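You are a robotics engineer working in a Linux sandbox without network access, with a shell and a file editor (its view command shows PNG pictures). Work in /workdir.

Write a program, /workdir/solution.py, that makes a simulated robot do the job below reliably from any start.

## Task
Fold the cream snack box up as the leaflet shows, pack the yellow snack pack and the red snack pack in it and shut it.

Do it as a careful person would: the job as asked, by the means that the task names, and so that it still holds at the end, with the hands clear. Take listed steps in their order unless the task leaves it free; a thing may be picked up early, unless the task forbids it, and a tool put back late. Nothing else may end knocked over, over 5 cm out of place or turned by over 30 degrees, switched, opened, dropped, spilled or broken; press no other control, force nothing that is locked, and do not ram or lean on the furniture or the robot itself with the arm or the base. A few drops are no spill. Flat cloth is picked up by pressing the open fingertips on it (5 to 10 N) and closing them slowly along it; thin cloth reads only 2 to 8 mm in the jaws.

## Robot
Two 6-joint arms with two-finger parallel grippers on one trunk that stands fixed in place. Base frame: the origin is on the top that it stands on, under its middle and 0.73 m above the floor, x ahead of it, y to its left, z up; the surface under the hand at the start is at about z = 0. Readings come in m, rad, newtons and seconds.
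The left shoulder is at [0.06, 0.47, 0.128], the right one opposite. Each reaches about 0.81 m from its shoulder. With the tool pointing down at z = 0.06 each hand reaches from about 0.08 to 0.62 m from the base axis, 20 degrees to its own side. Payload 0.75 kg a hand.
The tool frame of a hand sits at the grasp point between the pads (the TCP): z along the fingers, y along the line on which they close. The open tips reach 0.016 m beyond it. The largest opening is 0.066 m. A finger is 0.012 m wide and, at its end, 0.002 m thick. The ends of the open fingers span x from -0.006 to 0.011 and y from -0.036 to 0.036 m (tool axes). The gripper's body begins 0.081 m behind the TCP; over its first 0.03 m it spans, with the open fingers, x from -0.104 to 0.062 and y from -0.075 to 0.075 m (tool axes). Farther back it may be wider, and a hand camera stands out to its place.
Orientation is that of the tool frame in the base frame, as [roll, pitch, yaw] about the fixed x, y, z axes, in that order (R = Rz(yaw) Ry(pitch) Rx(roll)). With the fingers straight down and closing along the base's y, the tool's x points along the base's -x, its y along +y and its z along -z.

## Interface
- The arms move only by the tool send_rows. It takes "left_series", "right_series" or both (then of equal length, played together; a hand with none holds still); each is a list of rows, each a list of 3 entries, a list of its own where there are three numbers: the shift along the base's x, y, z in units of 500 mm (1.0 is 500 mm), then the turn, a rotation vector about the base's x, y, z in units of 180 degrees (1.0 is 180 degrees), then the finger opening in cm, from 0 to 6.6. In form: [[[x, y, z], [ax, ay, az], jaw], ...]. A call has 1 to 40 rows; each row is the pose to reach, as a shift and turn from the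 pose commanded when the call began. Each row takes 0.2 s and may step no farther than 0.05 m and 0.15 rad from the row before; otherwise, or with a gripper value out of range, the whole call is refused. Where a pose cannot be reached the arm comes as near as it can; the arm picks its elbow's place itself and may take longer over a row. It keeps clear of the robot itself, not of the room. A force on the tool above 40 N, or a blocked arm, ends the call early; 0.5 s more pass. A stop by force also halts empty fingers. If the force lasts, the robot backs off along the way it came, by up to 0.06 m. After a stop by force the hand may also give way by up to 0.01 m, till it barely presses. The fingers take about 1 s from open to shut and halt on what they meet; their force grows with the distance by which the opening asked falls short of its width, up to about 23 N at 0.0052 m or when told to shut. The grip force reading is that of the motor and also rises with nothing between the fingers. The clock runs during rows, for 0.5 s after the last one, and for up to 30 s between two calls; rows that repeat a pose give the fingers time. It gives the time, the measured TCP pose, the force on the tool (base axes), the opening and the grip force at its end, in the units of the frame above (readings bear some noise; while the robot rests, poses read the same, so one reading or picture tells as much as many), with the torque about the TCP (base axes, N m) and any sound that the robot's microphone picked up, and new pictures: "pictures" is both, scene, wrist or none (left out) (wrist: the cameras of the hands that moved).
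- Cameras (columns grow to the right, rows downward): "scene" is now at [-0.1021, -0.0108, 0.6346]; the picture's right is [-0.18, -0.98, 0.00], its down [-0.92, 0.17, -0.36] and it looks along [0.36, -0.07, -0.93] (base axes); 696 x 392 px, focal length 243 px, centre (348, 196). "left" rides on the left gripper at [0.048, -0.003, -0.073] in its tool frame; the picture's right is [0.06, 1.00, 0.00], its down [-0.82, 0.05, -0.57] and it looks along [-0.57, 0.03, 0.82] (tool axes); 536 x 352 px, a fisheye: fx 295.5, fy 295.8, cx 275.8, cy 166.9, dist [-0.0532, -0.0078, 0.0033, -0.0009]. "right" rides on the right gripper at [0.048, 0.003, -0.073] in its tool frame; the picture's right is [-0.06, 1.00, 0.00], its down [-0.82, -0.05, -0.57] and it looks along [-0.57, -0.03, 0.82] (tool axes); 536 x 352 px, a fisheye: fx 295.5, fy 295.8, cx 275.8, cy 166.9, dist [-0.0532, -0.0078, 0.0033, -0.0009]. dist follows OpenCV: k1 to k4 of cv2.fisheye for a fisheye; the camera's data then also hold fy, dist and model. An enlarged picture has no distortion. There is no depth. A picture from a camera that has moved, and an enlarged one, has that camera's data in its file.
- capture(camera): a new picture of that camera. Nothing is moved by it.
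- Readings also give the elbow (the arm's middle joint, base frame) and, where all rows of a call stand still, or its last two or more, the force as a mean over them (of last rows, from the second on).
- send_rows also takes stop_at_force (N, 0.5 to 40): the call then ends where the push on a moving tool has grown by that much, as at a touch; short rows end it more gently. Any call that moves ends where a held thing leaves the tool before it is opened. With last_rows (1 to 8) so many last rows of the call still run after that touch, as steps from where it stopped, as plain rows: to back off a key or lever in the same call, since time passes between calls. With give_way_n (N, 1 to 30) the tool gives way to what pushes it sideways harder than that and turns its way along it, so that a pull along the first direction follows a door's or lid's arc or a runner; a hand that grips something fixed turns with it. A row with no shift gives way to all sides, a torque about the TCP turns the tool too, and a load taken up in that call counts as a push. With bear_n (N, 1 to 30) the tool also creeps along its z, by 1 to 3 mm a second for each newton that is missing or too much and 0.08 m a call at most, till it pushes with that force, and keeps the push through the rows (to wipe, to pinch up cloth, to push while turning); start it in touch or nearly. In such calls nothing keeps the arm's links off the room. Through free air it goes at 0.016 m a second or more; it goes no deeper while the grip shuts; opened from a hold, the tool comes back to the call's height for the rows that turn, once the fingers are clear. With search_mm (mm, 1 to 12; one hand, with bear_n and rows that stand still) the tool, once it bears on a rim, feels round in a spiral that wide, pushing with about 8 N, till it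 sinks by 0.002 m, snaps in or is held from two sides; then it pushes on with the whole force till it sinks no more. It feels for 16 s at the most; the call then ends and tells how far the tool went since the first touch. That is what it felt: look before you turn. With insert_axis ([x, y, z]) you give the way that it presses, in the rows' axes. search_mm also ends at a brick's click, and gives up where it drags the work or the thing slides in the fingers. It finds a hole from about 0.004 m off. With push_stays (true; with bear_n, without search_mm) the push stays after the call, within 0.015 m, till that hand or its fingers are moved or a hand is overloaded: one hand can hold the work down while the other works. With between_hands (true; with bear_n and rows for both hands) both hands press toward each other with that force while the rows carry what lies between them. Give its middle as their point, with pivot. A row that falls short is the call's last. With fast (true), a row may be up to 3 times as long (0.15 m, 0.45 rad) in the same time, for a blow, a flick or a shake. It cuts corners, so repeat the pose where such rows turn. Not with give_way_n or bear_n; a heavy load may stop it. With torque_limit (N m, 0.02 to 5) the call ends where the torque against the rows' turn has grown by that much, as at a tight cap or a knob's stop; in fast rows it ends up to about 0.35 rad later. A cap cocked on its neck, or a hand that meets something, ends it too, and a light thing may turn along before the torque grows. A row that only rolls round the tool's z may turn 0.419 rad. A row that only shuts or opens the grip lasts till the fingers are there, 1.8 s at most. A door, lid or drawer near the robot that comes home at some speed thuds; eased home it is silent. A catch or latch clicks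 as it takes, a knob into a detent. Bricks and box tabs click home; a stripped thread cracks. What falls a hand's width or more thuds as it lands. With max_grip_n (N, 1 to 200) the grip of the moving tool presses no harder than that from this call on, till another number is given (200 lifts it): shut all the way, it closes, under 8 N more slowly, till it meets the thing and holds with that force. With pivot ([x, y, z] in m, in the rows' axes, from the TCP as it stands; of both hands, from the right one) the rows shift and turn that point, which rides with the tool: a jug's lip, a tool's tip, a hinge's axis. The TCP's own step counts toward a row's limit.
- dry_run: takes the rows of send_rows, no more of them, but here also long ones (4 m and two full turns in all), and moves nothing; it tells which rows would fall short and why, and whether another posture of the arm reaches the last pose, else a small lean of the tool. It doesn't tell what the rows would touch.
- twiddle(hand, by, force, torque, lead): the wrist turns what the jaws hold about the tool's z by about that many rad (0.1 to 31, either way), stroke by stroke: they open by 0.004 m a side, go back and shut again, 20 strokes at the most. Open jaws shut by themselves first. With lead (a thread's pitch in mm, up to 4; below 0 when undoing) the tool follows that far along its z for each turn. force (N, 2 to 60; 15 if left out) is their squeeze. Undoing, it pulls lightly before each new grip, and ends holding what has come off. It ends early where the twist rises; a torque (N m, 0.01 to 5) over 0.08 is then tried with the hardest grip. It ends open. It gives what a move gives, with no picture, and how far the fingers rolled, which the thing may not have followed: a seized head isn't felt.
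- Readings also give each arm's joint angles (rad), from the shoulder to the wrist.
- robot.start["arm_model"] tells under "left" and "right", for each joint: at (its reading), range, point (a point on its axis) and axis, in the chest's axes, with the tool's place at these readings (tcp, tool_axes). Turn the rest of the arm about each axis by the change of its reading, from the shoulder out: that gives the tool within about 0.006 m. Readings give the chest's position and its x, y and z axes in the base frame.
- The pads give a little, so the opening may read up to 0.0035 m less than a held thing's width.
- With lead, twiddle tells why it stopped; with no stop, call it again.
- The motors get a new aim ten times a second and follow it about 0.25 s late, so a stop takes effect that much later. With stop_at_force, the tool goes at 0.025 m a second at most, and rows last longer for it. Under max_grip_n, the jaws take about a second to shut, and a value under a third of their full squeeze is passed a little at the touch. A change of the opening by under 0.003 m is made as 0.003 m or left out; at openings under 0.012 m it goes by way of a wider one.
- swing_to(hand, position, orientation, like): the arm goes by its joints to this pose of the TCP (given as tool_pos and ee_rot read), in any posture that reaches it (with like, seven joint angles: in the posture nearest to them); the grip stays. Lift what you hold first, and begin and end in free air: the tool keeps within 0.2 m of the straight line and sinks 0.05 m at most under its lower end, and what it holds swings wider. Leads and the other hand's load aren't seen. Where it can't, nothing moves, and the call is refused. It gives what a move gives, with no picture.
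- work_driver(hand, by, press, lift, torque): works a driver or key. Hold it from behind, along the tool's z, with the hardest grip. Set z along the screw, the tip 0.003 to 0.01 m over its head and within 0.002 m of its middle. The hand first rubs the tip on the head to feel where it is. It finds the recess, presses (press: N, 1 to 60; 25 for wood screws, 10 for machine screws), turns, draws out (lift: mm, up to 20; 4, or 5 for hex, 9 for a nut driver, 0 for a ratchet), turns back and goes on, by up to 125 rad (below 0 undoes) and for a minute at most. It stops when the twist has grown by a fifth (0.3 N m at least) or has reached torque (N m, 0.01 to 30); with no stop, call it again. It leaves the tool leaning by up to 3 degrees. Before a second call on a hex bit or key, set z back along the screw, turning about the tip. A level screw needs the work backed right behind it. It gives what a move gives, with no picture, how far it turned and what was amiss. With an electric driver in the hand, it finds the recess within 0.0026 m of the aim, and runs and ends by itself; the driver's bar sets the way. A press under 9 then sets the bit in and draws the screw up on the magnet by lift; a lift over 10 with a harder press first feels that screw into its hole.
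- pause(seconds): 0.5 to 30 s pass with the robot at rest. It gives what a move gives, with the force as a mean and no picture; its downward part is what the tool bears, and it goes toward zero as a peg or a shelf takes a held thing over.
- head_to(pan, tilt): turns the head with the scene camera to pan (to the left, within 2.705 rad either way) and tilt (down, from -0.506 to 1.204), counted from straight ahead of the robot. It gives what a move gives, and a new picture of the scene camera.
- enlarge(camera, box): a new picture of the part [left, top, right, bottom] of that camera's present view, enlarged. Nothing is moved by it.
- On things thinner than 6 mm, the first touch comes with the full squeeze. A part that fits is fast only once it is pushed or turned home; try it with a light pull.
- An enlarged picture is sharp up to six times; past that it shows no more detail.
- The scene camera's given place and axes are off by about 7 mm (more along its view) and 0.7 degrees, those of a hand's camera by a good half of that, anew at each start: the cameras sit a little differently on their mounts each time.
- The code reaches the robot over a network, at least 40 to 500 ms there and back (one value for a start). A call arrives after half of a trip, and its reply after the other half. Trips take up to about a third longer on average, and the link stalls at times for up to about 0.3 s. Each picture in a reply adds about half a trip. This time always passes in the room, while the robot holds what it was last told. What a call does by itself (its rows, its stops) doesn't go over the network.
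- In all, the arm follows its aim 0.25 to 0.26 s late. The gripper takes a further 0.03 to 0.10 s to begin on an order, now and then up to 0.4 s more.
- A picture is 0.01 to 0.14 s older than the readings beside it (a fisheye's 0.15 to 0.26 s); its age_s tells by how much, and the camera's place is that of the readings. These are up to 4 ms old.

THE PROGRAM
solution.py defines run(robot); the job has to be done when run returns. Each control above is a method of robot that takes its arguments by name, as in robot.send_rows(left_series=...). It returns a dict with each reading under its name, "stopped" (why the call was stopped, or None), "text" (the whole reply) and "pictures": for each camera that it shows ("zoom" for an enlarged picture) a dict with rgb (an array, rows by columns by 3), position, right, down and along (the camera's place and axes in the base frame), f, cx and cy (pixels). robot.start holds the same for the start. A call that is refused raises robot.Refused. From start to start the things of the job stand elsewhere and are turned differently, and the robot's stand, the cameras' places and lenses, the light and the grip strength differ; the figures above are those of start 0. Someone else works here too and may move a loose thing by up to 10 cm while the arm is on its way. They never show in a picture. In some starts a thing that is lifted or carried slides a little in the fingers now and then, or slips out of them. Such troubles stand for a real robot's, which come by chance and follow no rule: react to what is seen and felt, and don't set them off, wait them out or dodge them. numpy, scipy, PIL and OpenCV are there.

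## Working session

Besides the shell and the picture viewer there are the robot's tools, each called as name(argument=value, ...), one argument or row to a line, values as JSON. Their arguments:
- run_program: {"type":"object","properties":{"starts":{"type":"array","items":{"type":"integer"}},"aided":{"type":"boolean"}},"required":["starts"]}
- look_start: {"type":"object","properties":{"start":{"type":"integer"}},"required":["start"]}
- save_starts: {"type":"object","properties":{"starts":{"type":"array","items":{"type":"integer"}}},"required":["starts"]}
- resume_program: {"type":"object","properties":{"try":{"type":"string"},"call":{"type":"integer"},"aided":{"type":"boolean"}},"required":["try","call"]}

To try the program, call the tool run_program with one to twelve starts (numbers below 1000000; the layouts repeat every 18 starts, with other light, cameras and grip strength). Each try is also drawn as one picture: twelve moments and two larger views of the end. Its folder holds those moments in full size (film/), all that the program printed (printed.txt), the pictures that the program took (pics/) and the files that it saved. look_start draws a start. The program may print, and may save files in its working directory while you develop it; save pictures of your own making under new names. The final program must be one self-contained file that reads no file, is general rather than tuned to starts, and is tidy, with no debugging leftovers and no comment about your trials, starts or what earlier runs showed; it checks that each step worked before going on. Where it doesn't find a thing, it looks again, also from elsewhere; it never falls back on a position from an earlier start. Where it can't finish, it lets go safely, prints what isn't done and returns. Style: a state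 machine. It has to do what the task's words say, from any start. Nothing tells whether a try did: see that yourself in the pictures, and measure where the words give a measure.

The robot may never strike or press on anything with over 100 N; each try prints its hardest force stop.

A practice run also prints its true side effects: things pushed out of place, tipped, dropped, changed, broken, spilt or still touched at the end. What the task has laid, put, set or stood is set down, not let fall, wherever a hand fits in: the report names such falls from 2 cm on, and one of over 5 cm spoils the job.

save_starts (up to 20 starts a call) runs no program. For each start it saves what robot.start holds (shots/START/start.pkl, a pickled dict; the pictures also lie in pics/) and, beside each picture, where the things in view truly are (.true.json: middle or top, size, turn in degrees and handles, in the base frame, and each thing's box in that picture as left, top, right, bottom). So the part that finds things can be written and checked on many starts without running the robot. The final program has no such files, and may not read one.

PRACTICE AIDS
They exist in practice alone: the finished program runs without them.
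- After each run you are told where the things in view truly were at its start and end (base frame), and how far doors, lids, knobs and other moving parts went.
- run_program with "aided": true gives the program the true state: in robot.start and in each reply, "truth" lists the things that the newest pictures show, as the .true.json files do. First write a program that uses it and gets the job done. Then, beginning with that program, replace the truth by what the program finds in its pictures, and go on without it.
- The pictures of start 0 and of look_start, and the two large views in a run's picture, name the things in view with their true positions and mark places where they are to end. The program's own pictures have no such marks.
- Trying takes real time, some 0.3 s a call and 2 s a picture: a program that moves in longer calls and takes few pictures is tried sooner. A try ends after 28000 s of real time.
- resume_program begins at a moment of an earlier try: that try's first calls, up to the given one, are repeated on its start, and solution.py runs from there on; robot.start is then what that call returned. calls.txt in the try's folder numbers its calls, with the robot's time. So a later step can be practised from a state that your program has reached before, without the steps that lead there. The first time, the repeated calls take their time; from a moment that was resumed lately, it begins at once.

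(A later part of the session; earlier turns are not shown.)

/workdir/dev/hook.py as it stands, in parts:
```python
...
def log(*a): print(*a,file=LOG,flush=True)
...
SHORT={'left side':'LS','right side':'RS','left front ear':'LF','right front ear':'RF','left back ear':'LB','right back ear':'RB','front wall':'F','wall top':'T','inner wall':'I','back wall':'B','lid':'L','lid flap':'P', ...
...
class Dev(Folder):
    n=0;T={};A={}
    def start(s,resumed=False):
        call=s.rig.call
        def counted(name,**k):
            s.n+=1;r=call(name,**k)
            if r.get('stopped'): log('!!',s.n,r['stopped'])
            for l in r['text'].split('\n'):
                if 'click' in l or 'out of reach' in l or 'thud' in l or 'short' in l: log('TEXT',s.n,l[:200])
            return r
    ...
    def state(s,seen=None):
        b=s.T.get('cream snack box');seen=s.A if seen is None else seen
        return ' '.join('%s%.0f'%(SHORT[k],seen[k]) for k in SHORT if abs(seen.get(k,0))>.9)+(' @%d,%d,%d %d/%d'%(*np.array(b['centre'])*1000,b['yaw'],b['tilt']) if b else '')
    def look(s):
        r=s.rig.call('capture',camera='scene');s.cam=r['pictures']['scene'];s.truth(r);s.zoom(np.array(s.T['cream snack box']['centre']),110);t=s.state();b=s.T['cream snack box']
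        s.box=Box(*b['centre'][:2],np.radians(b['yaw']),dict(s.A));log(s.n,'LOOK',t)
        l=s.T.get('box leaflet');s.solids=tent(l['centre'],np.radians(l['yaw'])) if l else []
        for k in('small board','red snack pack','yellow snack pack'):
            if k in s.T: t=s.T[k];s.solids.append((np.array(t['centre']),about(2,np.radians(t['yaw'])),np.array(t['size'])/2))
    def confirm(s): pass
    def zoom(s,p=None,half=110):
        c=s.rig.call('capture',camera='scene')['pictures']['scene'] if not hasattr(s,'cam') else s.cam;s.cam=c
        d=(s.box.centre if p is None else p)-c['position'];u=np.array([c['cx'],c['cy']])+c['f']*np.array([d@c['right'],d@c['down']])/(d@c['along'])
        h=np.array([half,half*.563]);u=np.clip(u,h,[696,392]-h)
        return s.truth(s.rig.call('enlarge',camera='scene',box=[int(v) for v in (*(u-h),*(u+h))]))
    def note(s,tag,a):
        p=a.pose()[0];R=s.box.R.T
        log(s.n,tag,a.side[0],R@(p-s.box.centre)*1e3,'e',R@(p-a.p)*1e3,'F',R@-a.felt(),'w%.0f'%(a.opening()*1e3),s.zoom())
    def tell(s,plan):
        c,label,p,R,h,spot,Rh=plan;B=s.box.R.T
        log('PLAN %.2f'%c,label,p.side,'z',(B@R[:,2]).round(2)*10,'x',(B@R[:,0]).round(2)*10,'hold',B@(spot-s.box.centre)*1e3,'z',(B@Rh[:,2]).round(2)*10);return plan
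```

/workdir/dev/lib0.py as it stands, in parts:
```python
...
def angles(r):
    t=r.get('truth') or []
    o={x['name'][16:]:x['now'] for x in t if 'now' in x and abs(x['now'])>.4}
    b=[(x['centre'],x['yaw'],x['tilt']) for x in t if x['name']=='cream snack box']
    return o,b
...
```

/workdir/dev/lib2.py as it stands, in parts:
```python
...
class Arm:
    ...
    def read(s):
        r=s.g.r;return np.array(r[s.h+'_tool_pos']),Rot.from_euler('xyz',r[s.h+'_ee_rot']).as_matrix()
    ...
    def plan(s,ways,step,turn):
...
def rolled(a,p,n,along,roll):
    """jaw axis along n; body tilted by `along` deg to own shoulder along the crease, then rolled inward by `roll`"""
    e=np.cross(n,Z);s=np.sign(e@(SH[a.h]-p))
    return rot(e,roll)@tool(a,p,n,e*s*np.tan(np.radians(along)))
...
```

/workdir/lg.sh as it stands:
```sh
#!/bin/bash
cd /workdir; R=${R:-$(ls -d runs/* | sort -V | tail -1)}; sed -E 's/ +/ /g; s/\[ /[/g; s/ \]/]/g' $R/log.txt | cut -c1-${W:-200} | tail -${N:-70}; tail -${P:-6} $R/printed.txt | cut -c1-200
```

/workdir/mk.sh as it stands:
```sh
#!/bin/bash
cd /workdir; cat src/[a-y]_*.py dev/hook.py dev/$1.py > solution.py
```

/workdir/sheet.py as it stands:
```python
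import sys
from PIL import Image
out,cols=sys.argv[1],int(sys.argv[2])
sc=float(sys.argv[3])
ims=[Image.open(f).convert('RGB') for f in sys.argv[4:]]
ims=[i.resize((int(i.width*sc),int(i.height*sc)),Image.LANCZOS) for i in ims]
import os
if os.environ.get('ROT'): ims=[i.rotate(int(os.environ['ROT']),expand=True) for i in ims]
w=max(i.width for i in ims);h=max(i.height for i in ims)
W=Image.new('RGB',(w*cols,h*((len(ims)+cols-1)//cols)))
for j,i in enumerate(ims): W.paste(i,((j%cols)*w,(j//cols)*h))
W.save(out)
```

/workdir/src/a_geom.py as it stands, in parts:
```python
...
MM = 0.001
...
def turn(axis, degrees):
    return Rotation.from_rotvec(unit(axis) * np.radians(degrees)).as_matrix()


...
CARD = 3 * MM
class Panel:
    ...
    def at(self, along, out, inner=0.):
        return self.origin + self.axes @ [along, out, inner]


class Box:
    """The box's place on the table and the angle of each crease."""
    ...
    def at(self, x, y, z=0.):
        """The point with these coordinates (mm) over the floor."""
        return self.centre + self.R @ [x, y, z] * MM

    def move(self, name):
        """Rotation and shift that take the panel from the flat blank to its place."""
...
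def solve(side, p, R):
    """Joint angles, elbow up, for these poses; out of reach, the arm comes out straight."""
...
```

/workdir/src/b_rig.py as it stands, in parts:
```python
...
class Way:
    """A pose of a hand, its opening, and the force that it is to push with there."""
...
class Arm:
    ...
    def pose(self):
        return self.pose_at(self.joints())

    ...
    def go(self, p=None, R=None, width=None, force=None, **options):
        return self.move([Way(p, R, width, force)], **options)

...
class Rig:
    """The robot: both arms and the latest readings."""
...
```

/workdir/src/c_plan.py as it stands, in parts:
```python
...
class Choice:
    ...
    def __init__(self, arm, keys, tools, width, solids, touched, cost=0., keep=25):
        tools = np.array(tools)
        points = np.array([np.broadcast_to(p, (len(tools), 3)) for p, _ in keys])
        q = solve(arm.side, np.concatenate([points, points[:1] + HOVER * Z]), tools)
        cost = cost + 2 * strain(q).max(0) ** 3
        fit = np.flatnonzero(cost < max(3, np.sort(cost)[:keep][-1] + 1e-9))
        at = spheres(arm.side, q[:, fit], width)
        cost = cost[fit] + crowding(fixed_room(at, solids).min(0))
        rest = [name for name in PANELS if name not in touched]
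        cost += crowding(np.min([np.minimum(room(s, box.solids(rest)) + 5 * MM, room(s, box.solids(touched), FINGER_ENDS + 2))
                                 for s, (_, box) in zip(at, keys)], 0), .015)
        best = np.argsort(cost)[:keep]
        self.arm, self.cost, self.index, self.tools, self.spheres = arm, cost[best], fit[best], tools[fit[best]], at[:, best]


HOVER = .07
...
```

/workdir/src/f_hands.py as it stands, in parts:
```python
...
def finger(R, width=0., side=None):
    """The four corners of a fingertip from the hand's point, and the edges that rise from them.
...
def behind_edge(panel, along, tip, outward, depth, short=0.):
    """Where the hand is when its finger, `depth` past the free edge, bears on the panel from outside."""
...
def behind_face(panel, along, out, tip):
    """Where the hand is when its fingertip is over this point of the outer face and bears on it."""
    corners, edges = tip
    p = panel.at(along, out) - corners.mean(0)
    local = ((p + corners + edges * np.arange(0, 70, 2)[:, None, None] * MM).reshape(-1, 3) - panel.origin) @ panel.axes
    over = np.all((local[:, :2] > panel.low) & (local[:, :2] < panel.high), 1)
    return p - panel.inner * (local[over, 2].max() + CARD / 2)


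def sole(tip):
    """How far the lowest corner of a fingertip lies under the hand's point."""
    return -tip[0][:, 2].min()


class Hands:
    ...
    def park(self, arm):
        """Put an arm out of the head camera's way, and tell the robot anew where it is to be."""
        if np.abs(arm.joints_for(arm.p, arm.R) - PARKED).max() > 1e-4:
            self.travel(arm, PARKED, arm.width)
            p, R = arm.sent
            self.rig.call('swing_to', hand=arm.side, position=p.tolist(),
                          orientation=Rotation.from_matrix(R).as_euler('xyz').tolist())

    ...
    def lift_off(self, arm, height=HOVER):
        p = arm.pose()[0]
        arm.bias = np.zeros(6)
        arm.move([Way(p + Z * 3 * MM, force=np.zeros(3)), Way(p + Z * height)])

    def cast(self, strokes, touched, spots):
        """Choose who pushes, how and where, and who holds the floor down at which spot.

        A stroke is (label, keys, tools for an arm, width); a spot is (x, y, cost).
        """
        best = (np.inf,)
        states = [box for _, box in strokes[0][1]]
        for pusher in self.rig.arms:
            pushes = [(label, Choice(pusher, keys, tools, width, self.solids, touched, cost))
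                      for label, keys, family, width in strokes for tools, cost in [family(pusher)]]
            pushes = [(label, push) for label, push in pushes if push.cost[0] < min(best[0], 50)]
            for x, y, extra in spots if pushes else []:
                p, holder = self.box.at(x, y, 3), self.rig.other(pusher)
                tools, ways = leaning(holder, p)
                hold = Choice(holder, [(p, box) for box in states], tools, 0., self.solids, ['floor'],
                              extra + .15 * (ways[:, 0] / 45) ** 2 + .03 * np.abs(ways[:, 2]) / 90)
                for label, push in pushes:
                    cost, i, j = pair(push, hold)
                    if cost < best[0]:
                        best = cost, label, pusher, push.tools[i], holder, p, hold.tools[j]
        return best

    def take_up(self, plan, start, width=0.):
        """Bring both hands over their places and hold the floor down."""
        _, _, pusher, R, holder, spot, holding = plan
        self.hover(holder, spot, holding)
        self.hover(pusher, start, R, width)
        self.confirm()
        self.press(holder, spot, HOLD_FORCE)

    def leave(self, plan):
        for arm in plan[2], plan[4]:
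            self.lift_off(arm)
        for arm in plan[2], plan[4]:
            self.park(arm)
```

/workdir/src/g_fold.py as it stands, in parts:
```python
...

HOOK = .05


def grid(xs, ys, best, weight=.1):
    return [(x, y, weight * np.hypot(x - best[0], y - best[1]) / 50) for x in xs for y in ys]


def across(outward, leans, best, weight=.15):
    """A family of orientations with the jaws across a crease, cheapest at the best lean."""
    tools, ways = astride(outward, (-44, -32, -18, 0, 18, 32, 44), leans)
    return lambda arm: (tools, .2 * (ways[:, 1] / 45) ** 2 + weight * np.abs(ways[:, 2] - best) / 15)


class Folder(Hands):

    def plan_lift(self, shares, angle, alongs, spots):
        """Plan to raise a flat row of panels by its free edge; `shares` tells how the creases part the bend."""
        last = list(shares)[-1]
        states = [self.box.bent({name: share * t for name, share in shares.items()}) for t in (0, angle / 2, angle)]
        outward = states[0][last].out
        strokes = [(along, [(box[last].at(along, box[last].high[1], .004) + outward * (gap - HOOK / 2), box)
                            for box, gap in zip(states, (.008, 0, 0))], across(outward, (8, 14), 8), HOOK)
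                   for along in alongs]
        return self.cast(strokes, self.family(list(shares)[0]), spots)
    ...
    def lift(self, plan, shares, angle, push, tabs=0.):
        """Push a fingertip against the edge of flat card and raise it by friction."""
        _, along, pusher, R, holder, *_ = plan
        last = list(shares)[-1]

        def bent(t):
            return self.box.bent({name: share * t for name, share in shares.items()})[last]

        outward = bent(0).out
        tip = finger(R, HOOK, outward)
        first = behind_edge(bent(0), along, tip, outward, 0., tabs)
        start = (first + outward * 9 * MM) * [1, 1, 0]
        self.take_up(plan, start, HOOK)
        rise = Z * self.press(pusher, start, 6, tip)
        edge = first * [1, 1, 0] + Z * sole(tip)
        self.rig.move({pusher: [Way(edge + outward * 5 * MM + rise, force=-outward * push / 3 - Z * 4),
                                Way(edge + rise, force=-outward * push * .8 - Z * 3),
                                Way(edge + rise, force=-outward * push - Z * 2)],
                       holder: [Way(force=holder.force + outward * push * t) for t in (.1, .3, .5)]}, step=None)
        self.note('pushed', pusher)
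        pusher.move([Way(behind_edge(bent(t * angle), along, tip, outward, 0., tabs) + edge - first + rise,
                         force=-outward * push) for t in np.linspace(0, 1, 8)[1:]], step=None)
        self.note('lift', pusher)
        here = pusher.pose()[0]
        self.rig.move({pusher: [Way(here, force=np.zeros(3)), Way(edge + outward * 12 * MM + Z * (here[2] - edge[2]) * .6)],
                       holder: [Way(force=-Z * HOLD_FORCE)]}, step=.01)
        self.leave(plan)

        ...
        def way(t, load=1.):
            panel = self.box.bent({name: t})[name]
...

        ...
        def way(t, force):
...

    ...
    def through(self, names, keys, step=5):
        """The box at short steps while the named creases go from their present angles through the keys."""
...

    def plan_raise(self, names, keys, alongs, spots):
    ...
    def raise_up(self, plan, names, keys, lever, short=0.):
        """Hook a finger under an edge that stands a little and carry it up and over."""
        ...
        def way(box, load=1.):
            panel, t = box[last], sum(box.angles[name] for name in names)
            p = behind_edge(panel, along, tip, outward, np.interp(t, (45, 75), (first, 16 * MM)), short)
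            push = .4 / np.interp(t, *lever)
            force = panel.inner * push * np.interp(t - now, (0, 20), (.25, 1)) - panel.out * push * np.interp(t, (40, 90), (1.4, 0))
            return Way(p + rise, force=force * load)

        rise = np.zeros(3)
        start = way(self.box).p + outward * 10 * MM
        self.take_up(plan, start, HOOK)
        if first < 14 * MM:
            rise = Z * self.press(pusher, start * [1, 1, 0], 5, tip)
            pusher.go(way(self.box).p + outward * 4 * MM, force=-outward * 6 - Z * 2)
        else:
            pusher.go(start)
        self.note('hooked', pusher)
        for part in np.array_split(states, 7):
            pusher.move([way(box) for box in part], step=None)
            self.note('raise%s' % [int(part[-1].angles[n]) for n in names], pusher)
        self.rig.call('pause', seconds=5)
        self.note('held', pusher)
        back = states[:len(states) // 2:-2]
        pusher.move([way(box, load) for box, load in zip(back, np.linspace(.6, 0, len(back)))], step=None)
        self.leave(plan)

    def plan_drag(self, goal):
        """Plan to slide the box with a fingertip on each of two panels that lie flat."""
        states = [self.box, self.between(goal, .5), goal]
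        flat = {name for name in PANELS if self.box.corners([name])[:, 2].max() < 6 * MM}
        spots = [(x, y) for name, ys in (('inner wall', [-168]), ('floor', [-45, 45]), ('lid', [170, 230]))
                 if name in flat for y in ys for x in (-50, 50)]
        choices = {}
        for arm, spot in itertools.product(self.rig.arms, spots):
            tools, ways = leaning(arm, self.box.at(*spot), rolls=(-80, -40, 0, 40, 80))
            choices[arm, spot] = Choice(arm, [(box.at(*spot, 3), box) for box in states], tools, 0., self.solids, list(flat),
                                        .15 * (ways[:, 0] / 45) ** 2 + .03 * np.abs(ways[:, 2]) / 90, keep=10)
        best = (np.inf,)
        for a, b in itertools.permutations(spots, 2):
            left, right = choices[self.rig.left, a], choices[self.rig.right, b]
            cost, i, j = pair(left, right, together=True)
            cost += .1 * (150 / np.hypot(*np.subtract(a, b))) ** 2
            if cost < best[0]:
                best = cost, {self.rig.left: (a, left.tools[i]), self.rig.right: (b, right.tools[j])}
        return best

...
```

```bash
cd /workdir && python - <<'E'
s=open('src/g_fold.py').read()
s=s.replace("""        pusher.move([Way(behind_edge(bent(t * angle), along, tip, outward, 0., tabs) + edge - first + rise,
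                         force=-outward * push) for t in np.linspace(0, 1, 8)[1:]], step=None)
        self.note('lift', pusher)
""","""        for part in np.array_split(np.linspace(0, 1, self.ROWS + 1)[1:], self.PARTS):
            pusher.move([Way(behind_edge(bent(t * angle), along, tip, outward, 0., tabs) + edge - first + rise,
                             force=-outward * push) for t in part], step=None)
            self.note('lift%.1f' % (part[-1] * angle), pusher)
""").replace("class Folder(Hands):\n","class Folder(Hands):\n    ROWS, PARTS = 7, 1\n")
open('src/g_fold.py','w').write(s)
s=open('dev/hook.py').read()
s=s.replace("'%s%.0f'%(SHORT[k],seen[k]) for k in SHORT if abs(seen.get(k,0))>.9)","('%s%.0f' if abs(seen[k])>10 else '%s%.1f')%(SHORT[k],seen[k]) for k in SHORT if abs(seen.get(k,0))>.3 and SHORT[k] not in s.HIDE)").replace("n=0;T={}","HIDE=();n=0;T={}")
open('dev/hook.py','w').write(s)
E
cat > dev/e21.py <<'E'
FRONT=['front wall','wall top','inner wall']
def run(robot):
    f=Dev(Rig(robot));f.A.update({'left side':75,'right side':74,'left front ear':79,'right front ear':78,'left back ear':79,'right back ear':78});f.start(True)
    f.HIDE='LS RS LF RF LB RB'.split();f.ROWS,f.PARTS=16,8
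    sh=dict(zip(FRONT,(1,.45,.4)))
    spots=grid((-30,0,30),(-30,10,50),(0,10))
    f.lift(f.tell(f.plan_lift(sh,21,(0,),spots)),sh,21,24,3*MM);f.look()
    if f.box.angles['front wall']<1: return
    f.HIDE='LB RB'.split()
    keys=[(30,8,8),(90,10,10),(90,35,35)]
    f.raise_up(f.tell(f.plan_raise(FRONT,keys,(0,),spots)),FRONT,keys,((100,130),(.09,.04)),3*MM);f.look()
E
./mk.sh e21
```

```text
(no output)
```

resume_program(
  try="039_start6",
  call=311,
  aided=true,
)

```text
start 6: the program ran to its end; ended at 630 s after 39 calls; force stops 0; side effects: none; picture: runs/041_start6/film.png
truly, at the start (base frame, m): cream snack box middle [0.135, -0.14, 0.002], turned -180.0 degrees; yellow snack pack middle [0.164, 0.227, 0.02], turned -94.0 degrees; cream snack box inside top [0.135, -0.142, 0.003], turned -180.0 degrees; red snack pack middle [0.16, 0.133, 0.02], turned -90.0 degrees; box leaflet middle [0.461, -0.215, 0.133], turned -86.0 degrees; cream snack box left side middle [0.255, -0.139, 0.002], turned to 0.0 degrees (shut 90.0, open 0.0); cream snack box left back ear middle [0.255, -0.251, 0.002], turned to 0.0 degrees (shut 90.0, open 0.0); cream snack box left front ear middle [0.254, -0.027, 0.002], turned to -0.0 degrees (shut 90.0, open 0.0); small board middle [0.162, 0.18, 0.005], turned -92.0 degrees; cream snack box back wall middle [0.135, -0.252, 0.002], turned to -0.0 degrees (shut 90.0, open 0.0); cream snack box front wall middle [0.135, -0.028, 0.002], turned to -0.0 degrees (shut 90.0, open 0.0); cream snack box inner wall middle [0.134, 0.03, 0.002], turned to -0.0 degrees (shut 90.0, open 0.0); cream snack box left lid wing middle [0.245, -0.362, 0.002], turned to 0.0 degrees (shut 90.0, open 0.0);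 cream snack box wall top middle [0.135, 0.001, 0.002], turned to -0.0 degrees (shut 90.0, open 0.0); cream snack box lid middle [0.136, -0.359, 0.002], turned to 0.0 degrees (shut 90.0, open 0.0); cream snack box right side middle [0.015, -0.14, 0.002], turned to 0.0 degrees (shut 90.0, open 0.0)
truly, at the end (base frame, m): cream snack box middle [0.195, -0.195, 0.002], turned 172.0 degrees; yellow snack pack middle [0.164, 0.227, 0.02], turned -94.0 degrees; cream snack box inside top [0.195, -0.196, 0.003], turned 172.0 degrees; red snack pack middle [0.16, 0.133, 0.02], turned -90.0 degrees; cream snack box left lid wing middle [0.272, -0.43, 0.002], turned to 0.1 degrees (shut 90.0, open 0.0); box leaflet middle [0.461, -0.215, 0.133], turned -86.0 degrees; cream snack box left back ear middle [0.256, -0.293, 0.033], turned to 78.6 degrees (shut 90.0, open 0.0); cream snack box lid middle [0.165, -0.412, 0.002], turned to 0.0 degrees (shut 90.0, open 0.0); cream snack box lid flap middle [0.15, -0.513, 0.002], turned to 0.2 degrees (shut 90.0, open 0.0); cream snack box left side middle [0.295, -0.209, 0.026], turned to 74.9 degrees (shut 90.0, open 0.0); cream snack box back wall middle [0.18, -0.306, 0.002], turned to -0.0 degrees (shut 90.0, open 0.0); cream snack box right back ear middle [0.109, -0.272, 0.034], turned to 78.1 degrees (shut 90.0, open 0.0)
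truly, parts that move: cream snack box left side turns from 90 (shut) to 0 (open) degrees: 0 at the start, 0 to 74.9 on the way, 74.9 at the end; cream snack box left back ear turns from 90 (shut) to 0 (open) degrees: 0 at the start, 0 to 78.6 on the way, 78.6 at the end; cream snack box left front ear turns from 90 (shut) to 0 (open) degrees: -0 at the start, -0 to 78.8 on the way, 78.7 at the end; cream snack box back wall turns from 90 (shut) to 0 (open) degrees: -0 at the start, -0 to 0.1 on the way, -0 at the end; cream snack box front wall turns from 90 (shut) to 0 (open) degrees: -0 at the start, -0 to 3.7 on the way, 0.1 at the end; cream snack box inner wall turns from 90 (shut) to 0 (open) degrees: -0 at the start, -0 to 35.5 on the way, 12.5 at the end; cream snack box left lid wing turns from 90 (shut) to 0 (open) degrees: 0 at the start, 0 to 0.1 on the way, 0.1 at the end; cream snack box wall top turns from 90 (shut) to 0 (open) degrees: -0 at the start, -0.1 to 15.3 on the way, 0.8 at the end
```

```bash
cd /workdir && N=60 P=0 ./lg.sh
```

```text
2 LOOK LS75 RS74 LF79 RF78 LB79 RB78 @195,-196,2 172/0
8 LOOK LS75 RS74 LF79 RF78 LB79 RB78 @195,-196,2 172/0
PLAN 0.01 0 left z [0. 1.4 -9.9] x [10. -0. 0.] hold [0. 10. 3.] z [0. 0. -10.]
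13 pushed l [9.9 -163.7 2.3] e [3.9 4. 1.2] F [-3.3 20.9 -1.1] w54 @195,-196,2 172/0
15 lift2.6 l [9.6 -163.8 6.8] e [3.6 3.9 -1.2] F [-1.7 18.5 1.5] w54 F2.3 @195,-196,2 172/0
17 lift5.2 l [9.7 -161.9 18.5] e [3.7 5.2 3.7] F [-2.5 17.6 -1.5] w54 T9.0 I9.1 @195,-196,2 172/0
19 lift7.9 l [9.6 -155. 34.3] e [3.6 11. 12.8] F [-1.2 14.7 -4.3] w53 T15 I22 @195,-196,2 172/0
21 lift10.5 l [9.7 -148.3 43.1] e [3.7 16.1 15.] F [0.7 7.9 -0.9] w52 T15 I34 @195,-196,2 172/0
23 lift13.1 l [10.2 -144.5 50.4] e [4.2 18. 15.8] F [1.9 6. -1.4] w52 F3.7 T15 I36 @195,-196,2 172/0
25 lift15.8 l [26.7 -131.4 61.2] e [20.7 28.7 20.3] F [-0.7 1.8 1.3] w50 T0.8 I12 @196,-194,2 172/0
27 lift18.4 l [26.1 -130.8 66.4] e [20.1 26.4 19.4] F [-1.5 3.2 0.6] w50 T0.8 I12 @196,-194,2 172/0
29 lift21.0 l [26.9 -128.3 66.9] e [20.9 25.6 14.] F [-1.2 3. 0.5] w50 T0.8 I12 @196,-194,2 172/0
39 LOOK T0.8 I12 @195,-195,2 172/0
```

```bash
cd /workdir && cat > dev/e22.py <<'E'
FRONT=['front wall','wall top','inner wall']
def run(robot):
    f=Dev(Rig(robot));f.A.update({'left side':75,'right side':74,'left front ear':79,'right front ear':78,'left back ear':79,'right back ear':78});f.start(True)
    spots=grid((-30,0,30),(-30,10,50),(0,10))
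    f.HIDE='LB RB'.split()
    keys=[(30,8,18),(90,10,20),(90,35,40)]
    f.raise_up(f.tell(f.plan_raise(FRONT,keys,(0,),spots)),FRONT,keys,((100,140),(.09,.04)),3*MM);f.look()
E
./mk.sh e22; tail -3 runs/041_start6/calls.txt
```

```text
348 630.3 s swing_to
349 630.3 s capture
350 630.4 s enlarge
```

resume_program(
  try="041_start6",
  call=349,
  aided=true,
)

```text
start 6: the program ran to its end; ended at 685 s after 41 calls; force stops 0; side effects: none; picture: runs/042_start6/film.png
truly, at the start (base frame, m): cream snack box middle [0.135, -0.14, 0.002], turned -180.0 degrees; yellow snack pack middle [0.164, 0.227, 0.02], turned -94.0 degrees; cream snack box inside top [0.135, -0.142, 0.003], turned -180.0 degrees; red snack pack middle [0.16, 0.133, 0.02], turned -90.0 degrees; box leaflet middle [0.461, -0.215, 0.133], turned -86.0 degrees; cream snack box left side middle [0.255, -0.139, 0.002], turned to 0.0 degrees (shut 90.0, open 0.0); cream snack box left back ear middle [0.255, -0.251, 0.002], turned to 0.0 degrees (shut 90.0, open 0.0); cream snack box left front ear middle [0.254, -0.027, 0.002], turned to -0.0 degrees (shut 90.0, open 0.0); small board middle [0.162, 0.18, 0.005], turned -92.0 degrees; cream snack box back wall middle [0.135, -0.252, 0.002], turned to -0.0 degrees (shut 90.0, open 0.0); cream snack box front wall middle [0.135, -0.028, 0.002], turned to -0.0 degrees (shut 90.0, open 0.0); cream snack box inner wall middle [0.134, 0.03, 0.002], turned to -0.0 degrees (shut 90.0, open 0.0); cream snack box left lid wing middle [0.245, -0.362, 0.002], turned to 0.0 degrees (shut 90.0, open 0.0); cream snack box wall top middle [0.135, 0.001, 0.002], turned to -0.0 degrees (shut 90.0, open 0.0); cream snack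 box lid middle [0.136, -0.359, 0.002], turned to 0.0 degrees (shut 90.0, open 0.0); cream snack box right side middle [0.015, -0.14, 0.002], turned to 0.0 degrees (shut 90.0, open 0.0)
truly, at the end (base frame, m): cream snack box middle [0.195, -0.195, 0.002], turned 172.0 degrees; yellow snack pack middle [0.164, 0.227, 0.02], turned -94.0 degrees; cream snack box inside top [0.195, -0.196, 0.003], turned 172.0 degrees; red snack pack middle [0.16, 0.133, 0.02], turned -90.0 degrees; cream snack box left lid wing middle [0.272, -0.43, 0.002], turned to 0.1 degrees (shut 90.0, open 0.0); box leaflet middle [0.461, -0.215, 0.133], turned -86.0 degrees; cream snack box left back ear middle [0.255, -0.293, 0.033], turned to 78.6 degrees (shut 90.0, open 0.0); cream snack box lid middle [0.164, -0.412, 0.002], turned to -0.0 degrees (shut 90.0, open 0.0); cream snack box lid flap middle [0.15, -0.513, 0.002], turned to 0.2 degrees (shut 90.0, open 0.0); cream snack box left side middle [0.295, -0.209, 0.026], turned to 74.9 degrees (shut 90.0, open 0.0); cream snack box back wall middle [0.179, -0.306, 0.002], turned to 0.0 degrees (shut 90.0, open 0.0); cream snack box right back ear middle [0.109, -0.273, 0.034], turned to 78.1 degrees (shut 90.0, open 0.0)
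truly, parts that move: cream snack box left side turns from 90 (shut) to 0 (open) degrees: 0 at the start, 0 to 74.9 on the way, 74.9 at the end; cream snack box left back ear turns from 90 (shut) to 0 (open) degrees: 0 at the start, 0 to 78.6 on the way, 78.6 at the end; cream snack box left front ear turns from 90 (shut) to 0 (open) degrees: -0 at the start, -0 to 78.8 on the way, 78.6 at the end; cream snack box back wall turns from 90 (shut) to 0 (open) degrees: -0 at the start, -0 to 0.1 on the way, 0 at the end; cream snack box front wall turns from 90 (shut) to 0 (open) degrees: -0 at the start, -0 to 9.1 on the way, 0.3 at the end; cream snack box inner wall turns from 90 (shut) to 0 (open) degrees: -0 at the start, -0 to 35.5 on the way, 13.7 at the end; cream snack box left lid wing turns from 90 (shut) to 0 (open) degrees: 0 at the start, 0 to 0.1 on the way, 0.1 at the end; cream snack box wall top turns from 90 (shut) to 0 (open) degrees: -0 at the start, -0.1 to 15.3 on the way, 2 at the end
```

```bash
cd /workdir && N=60 P=0 ./lg.sh
```

```text
2 LOOK LS75 RS74 LF79 RF78 LB79 RB78 @195,-195,2 172/0
8 LOOK LS75 RS74 LF79 RF78 LB79 RB78 @195,-195,2 172/0
PLAN 0.91 0 left z [-5.3 2.3 -8.2] x [8.5 1.5 -5.1] hold [-30. 50. 3.] z [2.6 0.1 -9.7]
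14 hooked l [-0.5 -166.9 14.2] e [4.6 6.5 4.] F [-0.3 1.8 -0.3] w50 LS75 RS73 LF79 RF76 T0.8 I12 @195,-195,2 172/0
16 raise[12, 3, 7] l [-1.6 -157.5 46.7] e [3.4 7.1 4.7] F [-0.3 1.8 2.1] w51 LS75 RS73 LF79 RF76 F9.1 T7.0 I20 @195,-195,2 172/0
18 raise[25, 6, 15] l [1.8 -142.5 73.] e [6.9 7. 3.6] F [-1.2 3.3 -0.4] w50 LS75 RS73 LF79 RF76 T2.0 I14 @195,-195,2 172/0
20 raise[43, 8, 18] l [-0.3 -114.7 85.] e [4.8 2.9 1.4] F [-0.8 3.2 -0.3] w50 LS75 RS73 LF79 RF76 T2.0 I14 @195,-195,2 172/0
22 raise[66, 9, 19] l [0.5 -79.3 98.6] e [5.6 5. 2.] F [-1.1 3.2 0.3] w50 LS75 RS73 LF79 RF76 T2.0 I14 @195,-195,2 172/0
24 raise[90, 10, 20] l [1.9 -46.3 93.] e [7. 2.3 -4.3] F [-0.9 5.3 0.6] w50 LS75 RS73 LF79 RF76 T2.0 I14 @195,-195,2 172/0
26 raise[90, 22, 30] l [4.9 -35.9 73.2] e [10. 1.6 -16.1] F [-1.3 5.4 1.1] w50 LS75 RS73 LF79 RF76 T2.0 I14 @195,-195,2 172/0
28 raise[90, 35, 40] l [3.3 -32.3 56.4] e [8.4 -2. -21.4] F [0.1 4.6 0.5] w50 LS75 RS73 LF79 RF76 T2.0 I14 @195,-195,2 172/0
30 held l [3.4 -31.5 56.7] e [8.5 -1.2 -21.1] F [-0.9 3.8 0.1] w50 LS75 RS73 LF79 RF76 T2.0 I14 @195,-195,2 172/0
41 LOOK LS75 RS73 LF79 RF76 T2.0 I14 @195,-195,2 172/0
```

```bash
cd /workdir && python - <<'E'
s=open('dev/hook.py').read()
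s=s.replace("s.zoom(np.array(s.T['cream snack box']['centre']),110);t=s.state();b=s.T['cream snack box']","b=s.T['cream snack box'];B=Box(*b['centre'][:2],np.radians(b['yaw']))\n        for y in s.YS: s.zoom(B.at(0,y,20),60 if y<200 else 75)\n        t=s.state()")
s=s.replace("HIDE=();","YS=(-120,60);HIDE=();")
open('dev/hook.py','w').write(s)
s=open('src/g_fold.py').read()
s=s.replace("- panel.out * push * np.interp(t, (40, 90), (1.4, 0))","- panel.out * np.interp(t, (40, 100), (11, 0))")
s=s.replace("""            pusher.go(way(self.box).p + outward * 4 * MM, force=-outward * 6 - Z * 2)
        else:
            pusher.go(start)
        self.note('hooked'""","""            pusher.go(way(self.box).p + outward * 3 * MM, force=-outward * 6 - Z * 4)
        else:
            pusher.go(start)
        self.note('hooked'""")
open('src/g_fold.py','w').write(s)
E
./mk.sh e22
```

```text
(no output)
```

resume_program(
  try="041_start6",
  call=349,
  aided=true,
)

```text
start 6: the program ran to its end; ended at 685 s after 44 calls; force stops 0; side effects: none; picture: runs/043_start6/film.png
truly, at the start (base frame, m): cream snack box middle [0.135, -0.14, 0.002], turned -180.0 degrees; yellow snack pack middle [0.164, 0.227, 0.02], turned -94.0 degrees; cream snack box inside top [0.135, -0.142, 0.003], turned -180.0 degrees; red snack pack middle [0.16, 0.133, 0.02], turned -90.0 degrees; box leaflet middle [0.461, -0.215, 0.133], turned -86.0 degrees; cream snack box left side middle [0.255, -0.139, 0.002], turned to 0.0 degrees (shut 90.0, open 0.0); cream snack box left back ear middle [0.255, -0.251, 0.002], turned to 0.0 degrees (shut 90.0, open 0.0); cream snack box left front ear middle [0.254, -0.027, 0.002], turned to -0.0 degrees (shut 90.0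, open 0.0); small board middle [0.162, 0.18, 0.005], turned -92.0 degrees; cream snack box back wall middle [0.135, -0.252, 0.002], turned to -0.0 degrees (shut 90.0, open 0.0); cream snack box front wall middle [0.135, -0.028, 0.002], turned to -0.0 degrees (shut 90.0, open 0.0); cream snack box inner wall middle [0.134, 0.03, 0.002], turned to -0.0 degrees (shut 90.0, open 0.0); cream snack box left lid wing middle [0.245, -0.362, 0.002], turned to 0.0 degrees (shut 90.0, open 0.0); cream snack box wall top middle [0.135, 0.001, 0.002], turned to -0.0 degrees (shut 90.0, open 0.0); cream snack box lid middle [0.136, -0.359, 0.002], turned to 0.0 degrees (shut 90.0, open 0.0); cream snack box right side middle [0.015, -0.14, 0.002], turned to 0.0 degrees (shut 90.0, open 0.0)
truly, at the end (base frame, m): cream snack box middle [0.195, -0.195, 0.002], turned 172.0 degrees; yellow snack pack middle [0.164, 0.227, 0.02], turned -94.0 degrees; cream snack box inside top [0.195, -0.197, 0.003], turned 172.0 degrees; red snack pack middle [0.16, 0.133, 0.02], turned -90.0 degrees; cream snack box left lid wing middle [0.272, -0.431, 0.002], turned to 0.1 degrees (shut 90.0, open 0.0); box leaflet middle [0.461, -0.215, 0.133], turned -86.0 degrees; cream snack box left back ear middle [0.255, -0.293, 0.033], turned to 78.6 degrees (shut 90.0, open 0.0); cream snack box lid middle [0.165, -0.412, 0.002], turned to -0.1 degrees (shut 90.0, open 0.0); cream snack box lid flap middle [0.15, -0.513, 0.002], turned to 0.2 degrees (shut 90.0, open 0.0); cream snack box left side middle [0.294, -0.209, 0.026], turned to 76.3 degrees (shut 90.0, open 0.0); cream snack box back wall middle [0.179, -0.306, 0.002], turned to 0.0 degrees (shut 90.0, open 0.0); cream snack box right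 back ear middle [0.11, -0.273, 0.033], turned to 78.1 degrees (shut 90.0, open 0.0)
truly, parts that move: cream snack box left side turns from 90 (shut) to 0 (open) degrees: 0 at the start, 0 to 76.3 on the way, 76.3 at the end; cream snack box left back ear turns from 90 (shut) to 0 (open) degrees: 0 at the start, 0 to 78.6 on the way, 78.6 at the end; cream snack box left front ear turns from 90 (shut) to 0 (open) degrees: -0 at the start, -0 to 105.8 on the way, 78.8 at the end; cream snack box back wall turns from 90 (shut) to 0 (open) degrees: -0 at the start, -0 to 0.1 on the way, 0 at the end; cream snack box front wall turns from 90 (shut) to 0 (open) degrees: -0 at the start, -0 to 93.8 on the way, 53 at the end; cream snack box inner wall turns from 90 (shut) to 0 (open) degrees: -0 at the start, -0 to 56.9 on the way, 30.1 at the end; cream snack box left lid wing turns from 90 (shut) to 0 (open) degrees: 0 at the start, 0 to 0.1 on the way, 0.1 at the end; cream snack box wall top turns from 90 (shut) to 0 (open) degrees: -0 at the start, -0 to 19.4 on the way, 8.2 at the end
```

```bash
cd /workdir && N=60 P=0 ./lg.sh
```

```text
3 LOOK LS75 RS74 LF79 RF78 LB79 RB78 @195,-195,2 172/0
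10 LOOK LS75 RS74 LF79 RF78 LB79 RB78 @195,-195,2 172/0
PLAN 0.91 0 left z [-5.3 2.3 -8.2] x [8.5 1.5 -5.1] hold [-30. 50. 3.] z [2.6 0.1 -9.7]
16 hooked l [-2.7 -169.8 10.9] e [2.4 2.5 1.2] F [-0.6 3.8 -1.9] w51 LS75 RS73 LF79 RF76 T0.8 I12 @195,-195,2 172/0
18 raise[12, 3, 7] l [0.9 -153.4 46.] e [6. 11.3 4.5] F [1.2 1.2 1.8] w51 LS75 RS73 LF79 RF76 F11 T8.0 I22 @195,-195,2 172/0
20 raise[25, 6, 15] l [2.6 -144.7 66.7] e [7.7 4.8 -2.2] F [-0.2 5.3 1.] w51 LS75 RS73 LF79 RF76 F16 T12 I28 @195,-195,2 172/0
22 raise[43, 8, 18] l [-1.4 -118.1 79.5] e [3.7 -0.5 -3.7] F [-2.2 7.4 -0.6] w51 LS75 RS73 LF79 RF76 F31 T15 I33 @195,-195,2 172/0
24 raise[66, 9, 19] l [-2.8 -82.1 97.7] e [2.3 2.3 1.6] F [-1.4 6.3 -1.5] w51 LS75 RS73 LF80 RF79 F61 T13 I29 @195,-195,2 172/0
26 raise[90, 10, 20] l [-2.5 -47.5 96.2] e [2.6 1.1 -0.6] F [-0.6 6. -0.9] w51 LS75 RS73 LF89 RF89 F87 T11 I26 @195,-195,2 172/0
28 raise[90, 22, 30] l [-1.9 -34.8 86.2] e [3.1 2.8 -2.6] F [-1.1 5.4 -5.7] w50 LS75 RS74 LF101 RF100 F93 T17 I35 @195,-195,1 172/0
30 raise[90, 35, 40] l [-1.9 -29.1 77.8] e [3.2 1.2 0.5] F [-1.6 7.5 -11.6] w50 LS75 RS75 LF104 RF104 F94 T19 I50 @195,-195,1 172/0
32 held l [-1.8 -28.6 74.4] e [3.3 1.7 -2.9] F [0.4 2.4 -7.7] w50 LS76 RS76 LF106 RF106 F94 T19 I57 @195,-195,1 172/0
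44 LOOK LS76 RS76 LF106 RF106 F94 T19 I57 @195,-195,2 172/0
```

```bash
cd /workdir && ls runs/043_start6/pics | tail -8; tail -4 runs/043_start6/calls.txt; python sheet.py pics/a.png 2 1 $(ls runs/043_start6/pics/*.png | tail -5 | sed -n '1,2p;4,5p'); grep -n "def look" -A8 dev/hook.py
```

```text
435_zoom.json
435_zoom.png
444_scene.json
444_scene.png
445_zoom.json
445_zoom.png
446_zoom.json
446_zoom.png
390 684.8 s swing_to
391 684.9 s capture
392 684.9 s enlarge
393 685.0 s enlarge
41:    def look(s):
42-        r=s.rig.call('capture',camera='scene');s.cam=r['pictures']['scene'];s.truth(r);b=s.T['cream snack box'];B=Box(*b['centre'][:2],np.radians(b['yaw']))
43-        for y in s.YS: s.zoom(B.at(0,y,20),60 if y<200 else 75)
44-        t=s.state()
45-        s.box=Box(*b['centre'][:2],np.radians(b['yaw']),dict(s.A));log(s.n,'LOOK',t)
46-        l=s.T.get('box leaflet');s.solids=tent(l['centre'],np.radians(l['yaw'])) if l else []
47-        for k in('small board','red snack pack','yellow snack pack'):
48-            if k in s.T: t=s.T[k];s.solids.append((np.array(t['centre']),about(2,np.radians(t['yaw'])),np.array(t['size'])/2))
49-    def confirm(s): pass
```

View /workdir/pics/a.png

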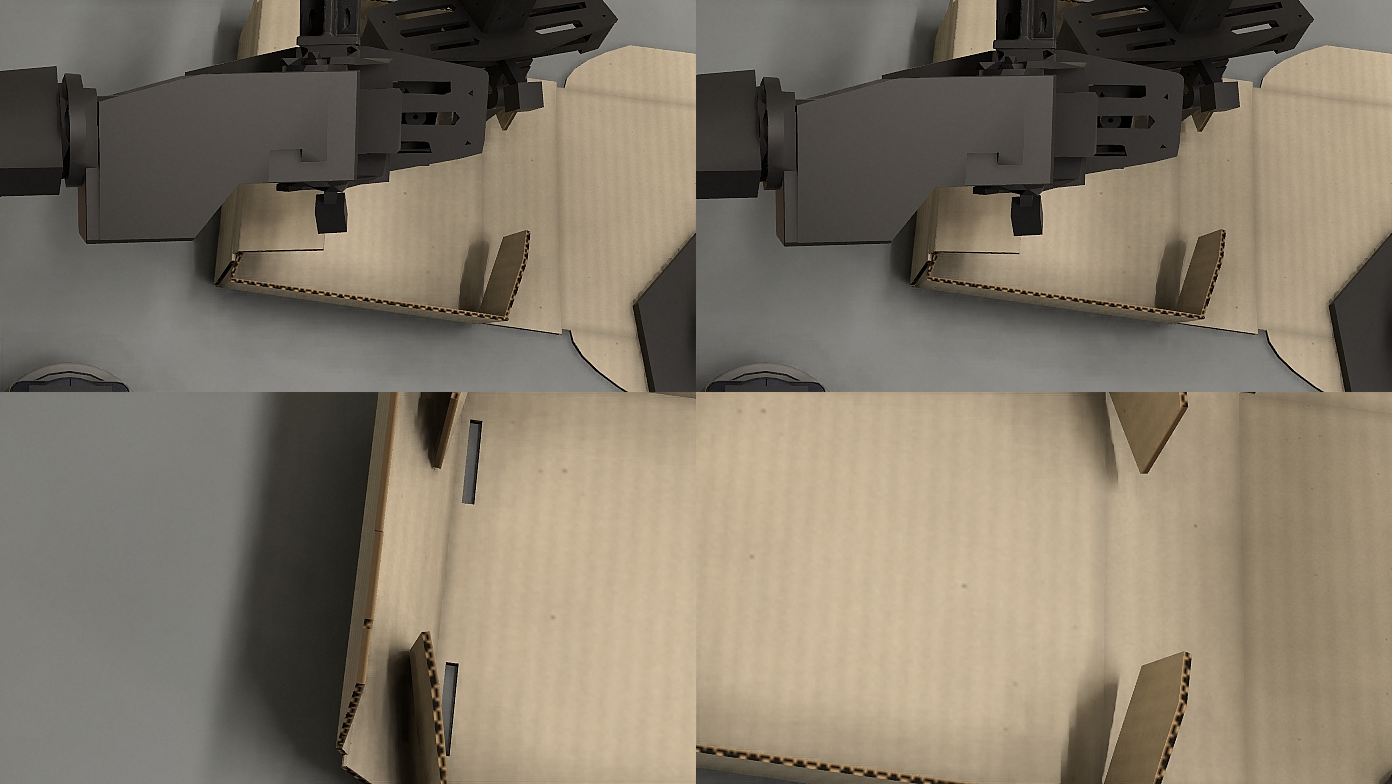

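```bash
cd /workdir && python - <<'E'
s=open('src/c_plan.py').read()
s=s.replace("""        points = np.array([np.broadcast_to(p, (len(tools), 3)) for p, _ in keys])
        q = solve(arm.side, np.concatenate([points, points[:1] + HOVER * Z]), tools)
""","""        points = np.array([np.broadcast_to(key[0], (len(tools), 3)) for key in keys])
        turned = np.array([key[2] @ tools if len(key) > 2 else tools for key in keys])
        q = solve(arm.side, np.concatenate([points, points[:1] + HOVER * Z]), np.concatenate([turned, turned[:1]]))
""").replace("for s, (_, box) in zip(at, keys)], 0)","for s, (_, box, *_) in zip(at, keys)], 0)")
open('src/c_plan.py','w').write(s)
s=open('src/f_hands.py').read()
s=s.replace("states = [box for _, box in strokes[0][1]]","states = [key[1] for key in strokes[0][1]]")
s=s.replace("""    p = panel.at(along, out) - corners.mean(0)
    local = ((p + corners + edges * np.arange(0, 70, 2)[:, None, None] * MM).reshape(-1, 3) - panel.origin) @ panel.axes
    over = np.all((local[:, :2] > panel.low) & (local[:, :2] < panel.high), 1)
    return p - panel.inner * (local[over, 2].max() + CARD / 2)
""","""    p = panel.at(along, out) - corners.mean(0)
    return p + panel.inner * short_of(panel, p, tip)


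def short_of(panel, p, tip):
    \"\"\"How far a finger of the hand at p is from the panel's outer face.\"\"\"
    corners, edges = tip
    local = ((p + corners + edges * np.arange(0, 70, 2)[:, None, None] * MM).reshape(-1, 3) - panel.origin) @ panel.axes
    over = np.all((local[:, :2] > panel.low) & (local[:, :2] < panel.high), 1)
    return -local[over if over.any() else slice(4), 2].max() - CARD / 2
""")
open('src/f_hands.py','w').write(s)
s=open('src/g_fold.py').read()
a=s.index("    def plan_drag(")
s=s[:a]+'''    def rolled(self):
        """The box, and the lean of the jaws, while the front is rolled over."""
        states = self.through(FRONT, [(92, 17, 43), (92, 40, 55), (91, 60, 65), (90, 80, 78), (90, 90, 90)], 8)
        bends = [sum(box.angles[name] for name in FRONT) for box in states]
        return states, bends, [turn(self.box.R @ X, lean) for lean in np.interp(bends, (185, 215, 240, 270), (18, 5, -5, -9))]

    def plan_roll(self):
        states, _, leans = self.rolled()
        outward = -self.box.R @ Y
        keys = [(states[i]['inner wall'].at(0, .032, -.004) + lean @ outward * half, states[i], lean)
                for i, half in zip(np.linspace(0, len(states) - 1, 4).astype(int), (.04, .028, .018, .008)) for lean in [leans[i]]]
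        return self.cast([(None, keys, across(outward, (0,), 0), .04)], FRONT + ['left front ear', 'right front ear'],
                         grid((-40, 0, 40), (20, 55), (0, 40)))

    def roll(self, plan):
        """Push the inner wall over with one finger, catch the front wall with the other, and pinch them together."""
        _, _, pusher, upright, *_ = plan
        outward, ways = -self.box.R @ Y, []
        for box, bend, lean in zip(*self.rolled()):
            R, inner, width = lean @ upright, box['inner wall'], .056
            for _ in range(3 if bend > 170 else 0):
                p = behind_face(inner, 0, .033, finger(R, width, -outward))
                width -= short_of(box['front wall'], p, finger(R, width, outward))
            width = min(.056, width + np.interp(bend, (170, 200), (.016, 0)))
            force = inner.inner * np.interp(bend, (90, 140, 180), (1, 7, 12))
            force = force * np.interp(bend, (185, 205), (1, 0)) - Z * np.interp(bend, (185, 205, 270), (0, 13, 8))
            ways.append(Way(behind_face(inner, 0, .033, finger(R, width, -outward)), R,
                            width - np.interp(bend, (190, 240), (0, .003)), force))
        start = ways[0].p + outward * 12 * MM
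        self.take_up(plan[:3] + (ways[0].R,) + plan[4:], start, .056)
        pusher.go(start)
        for part in np.array_split(np.arange(len(ways)), 9):
            pusher.move([ways[i] for i in part], step=None)
            self.note('roll%d w%d' % (self.rolled()[1][part[-1]], ways[part[-1]].width * 1e3), pusher)
        pusher.go(width=0.)
        self.note('pinch', pusher)
        pusher.go(force=-Z * 18)
        self.note('down', pusher)
        pusher.go(pusher.pose()[0], force=np.zeros(3))
        pusher.go(width=.03)
        self.note('open', pusher)
        self.leave(plan)

'''+s[a:]
s=s.replace("HOOK = .05\n","HOOK = .05\nFRONT = ['front wall', 'wall top', 'inner wall']\n")
open('src/g_fold.py','w').write(s)
s=open('dev/hook.py').read()
s=s.replace("        for y in s.YS: s.zoom(B.at(0,y,20),60 if y<200 else 75)\n","")
s=s.replace("    def confirm(s): pass\n","    def confirm(s): pass\n    def leave(s,plan):\n        for arm in plan[2],plan[4]: s.lift_off(arm)\n        log('left',s.zoom())\n        for arm in plan[2],plan[4]: s.park(arm)\n    def preset(s,**k): s.A.update({n:k[v] for n,v in SHORT.items() if v in k})\n")
open('dev/hook.py','w').write(s)
E
cat > dev/e23.py <<'E'
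def run(robot):
    f=Dev(Rig(robot));f.preset(LS=76,RS=75,LF=79,RF=79,LB=79,RB=78,F=53,T=8,I=30);f.start(True)
    f.HIDE='LB RB'.split()
    f.roll(f.tell(f.plan_roll()));f.look()
E
./mk.sh e23
```

```text
(no output)
```

resume_program(
  try="043_start6",
  call=391,
  aided=true,
)

```text
start 6: the program ran to its end; ended at 742 s after 45 calls; force stops 0; side effects: none; picture: runs/044_start6/film.png
truly, at the start (base frame, m): cream snack box middle [0.135, -0.14, 0.002], turned -180.0 degrees; yellow snack pack middle [0.164, 0.227, 0.02], turned -94.0 degrees; cream snack box inside top [0.135, -0.142, 0.003], turned -180.0 degrees; red snack pack middle [0.16, 0.133, 0.02], turned -90.0 degrees; box leaflet middle [0.461, -0.215, 0.133], turned -86.0 degrees; cream snack box left side middle [0.255, -0.139, 0.002], turned to 0.0 degrees (shut 90.0, open 0.0); cream snack box left back ear middle [0.255, -0.251, 0.002], turned to 0.0 degrees (shut 90.0, open 0.0); cream snack box left front ear middle [0.254, -0.027, 0.002], turned to -0.0 degrees (shut 90.0, open 0.0); small board middle [0.162, 0.18, 0.005], turned -92.0 degrees; cream snack box back wall middle [0.135, -0.252, 0.002], turned to -0.0 degrees (shut 90.0, open 0.0); cream snack box front wall middle [0.135, -0.028, 0.002], turned to -0.0 degrees (shut 90.0, open 0.0); cream snack box inner wall middle [0.134, 0.03, 0.002], turned to -0.0 degrees (shut 90.0, open 0.0); cream snack box left lid wing middle [0.245, -0.362, 0.002], turned to 0.0 degrees (shut 90.0, open 0.0); cream snack box wall top middle [0.135, 0.001, 0.002], turned to -0.0 degrees (shut 90.0, open 0.0); cream snack box lid middle [0.136, -0.359, 0.002], turned to 0.0 degrees (shut 90.0, open 0.0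); cream snack box right side middle [0.015, -0.14, 0.002], turned to 0.0 degrees (shut 90.0, open 0.0)
truly, at the end (base frame, m): cream snack box middle [0.195, -0.195, 0.002], turned 172.0 degrees; yellow snack pack middle [0.164, 0.227, 0.02], turned -94.0 degrees; cream snack box inside top [0.195, -0.197, 0.003], turned 172.0 degrees; red snack pack middle [0.16, 0.133, 0.02], turned -90.0 degrees; cream snack box left lid wing middle [0.272, -0.431, 0.002], turned to 0.1 degrees (shut 90.0, open 0.0); box leaflet middle [0.461, -0.215, 0.133], turned -86.0 degrees; cream snack box left back ear middle [0.252, -0.293, 0.031], turned to 78.5 degrees (shut 90.0, open 0.0); cream snack box lid middle [0.164, -0.412, 0.002], turned to -0.0 degrees (shut 90.0, open 0.0); cream snack box lid flap middle [0.15, -0.514, 0.002], turned to 0.2 degrees (shut 90.0, open 0.0); cream snack box left side middle [0.292, -0.209, 0.027], turned to 81.4 degrees (shut 90.0, open 0.0); cream snack box back wall middle [0.179, -0.306, 0.002], turned to 0.0 degrees (shut 90.0, open 0.0); cream snack box right back ear middle [0.112, -0.274, 0.031], turned to 78.1 degrees (shut 90.0, open 0.0)
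truly, parts that move: cream snack box left side turns from 90 (shut) to 0 (open) degrees: 0 at the start, 0 to 85 on the way, 81.4 at the end; cream snack box left back ear turns from 90 (shut) to 0 (open) degrees: 0 at the start, 0 to 78.6 on the way, 78.5 at the end; cream snack box left front ear turns from 90 (shut) to 0 (open) degrees: -0 at the start, -0 to 105.8 on the way, 81 at the end; cream snack box back wall turns from 90 (shut) to 0 (open) degrees: -0 at the start, -0 to 0.2 on the way, 0 at the end; cream snack box front wall turns from 90 (shut) to 0 (open) degrees: -0 at the start, -0 to 93.8 on the way, 52.9 at the end; cream snack box inner wall turns from 90 (shut) to 0 (open) degrees: -0 at the start, -0 to 120.6 on the way, 69.5 at the end; cream snack box left lid wing turns from 90 (shut) to 0 (open) degrees: 0 at the start, 0 to 0.1 on the way, 0.1 at the end; cream snack box wall top turns from 90 (shut) to 0 (open) degrees: -0 at the start, -0 to 19.4 on the way, 8.3 at the end
```

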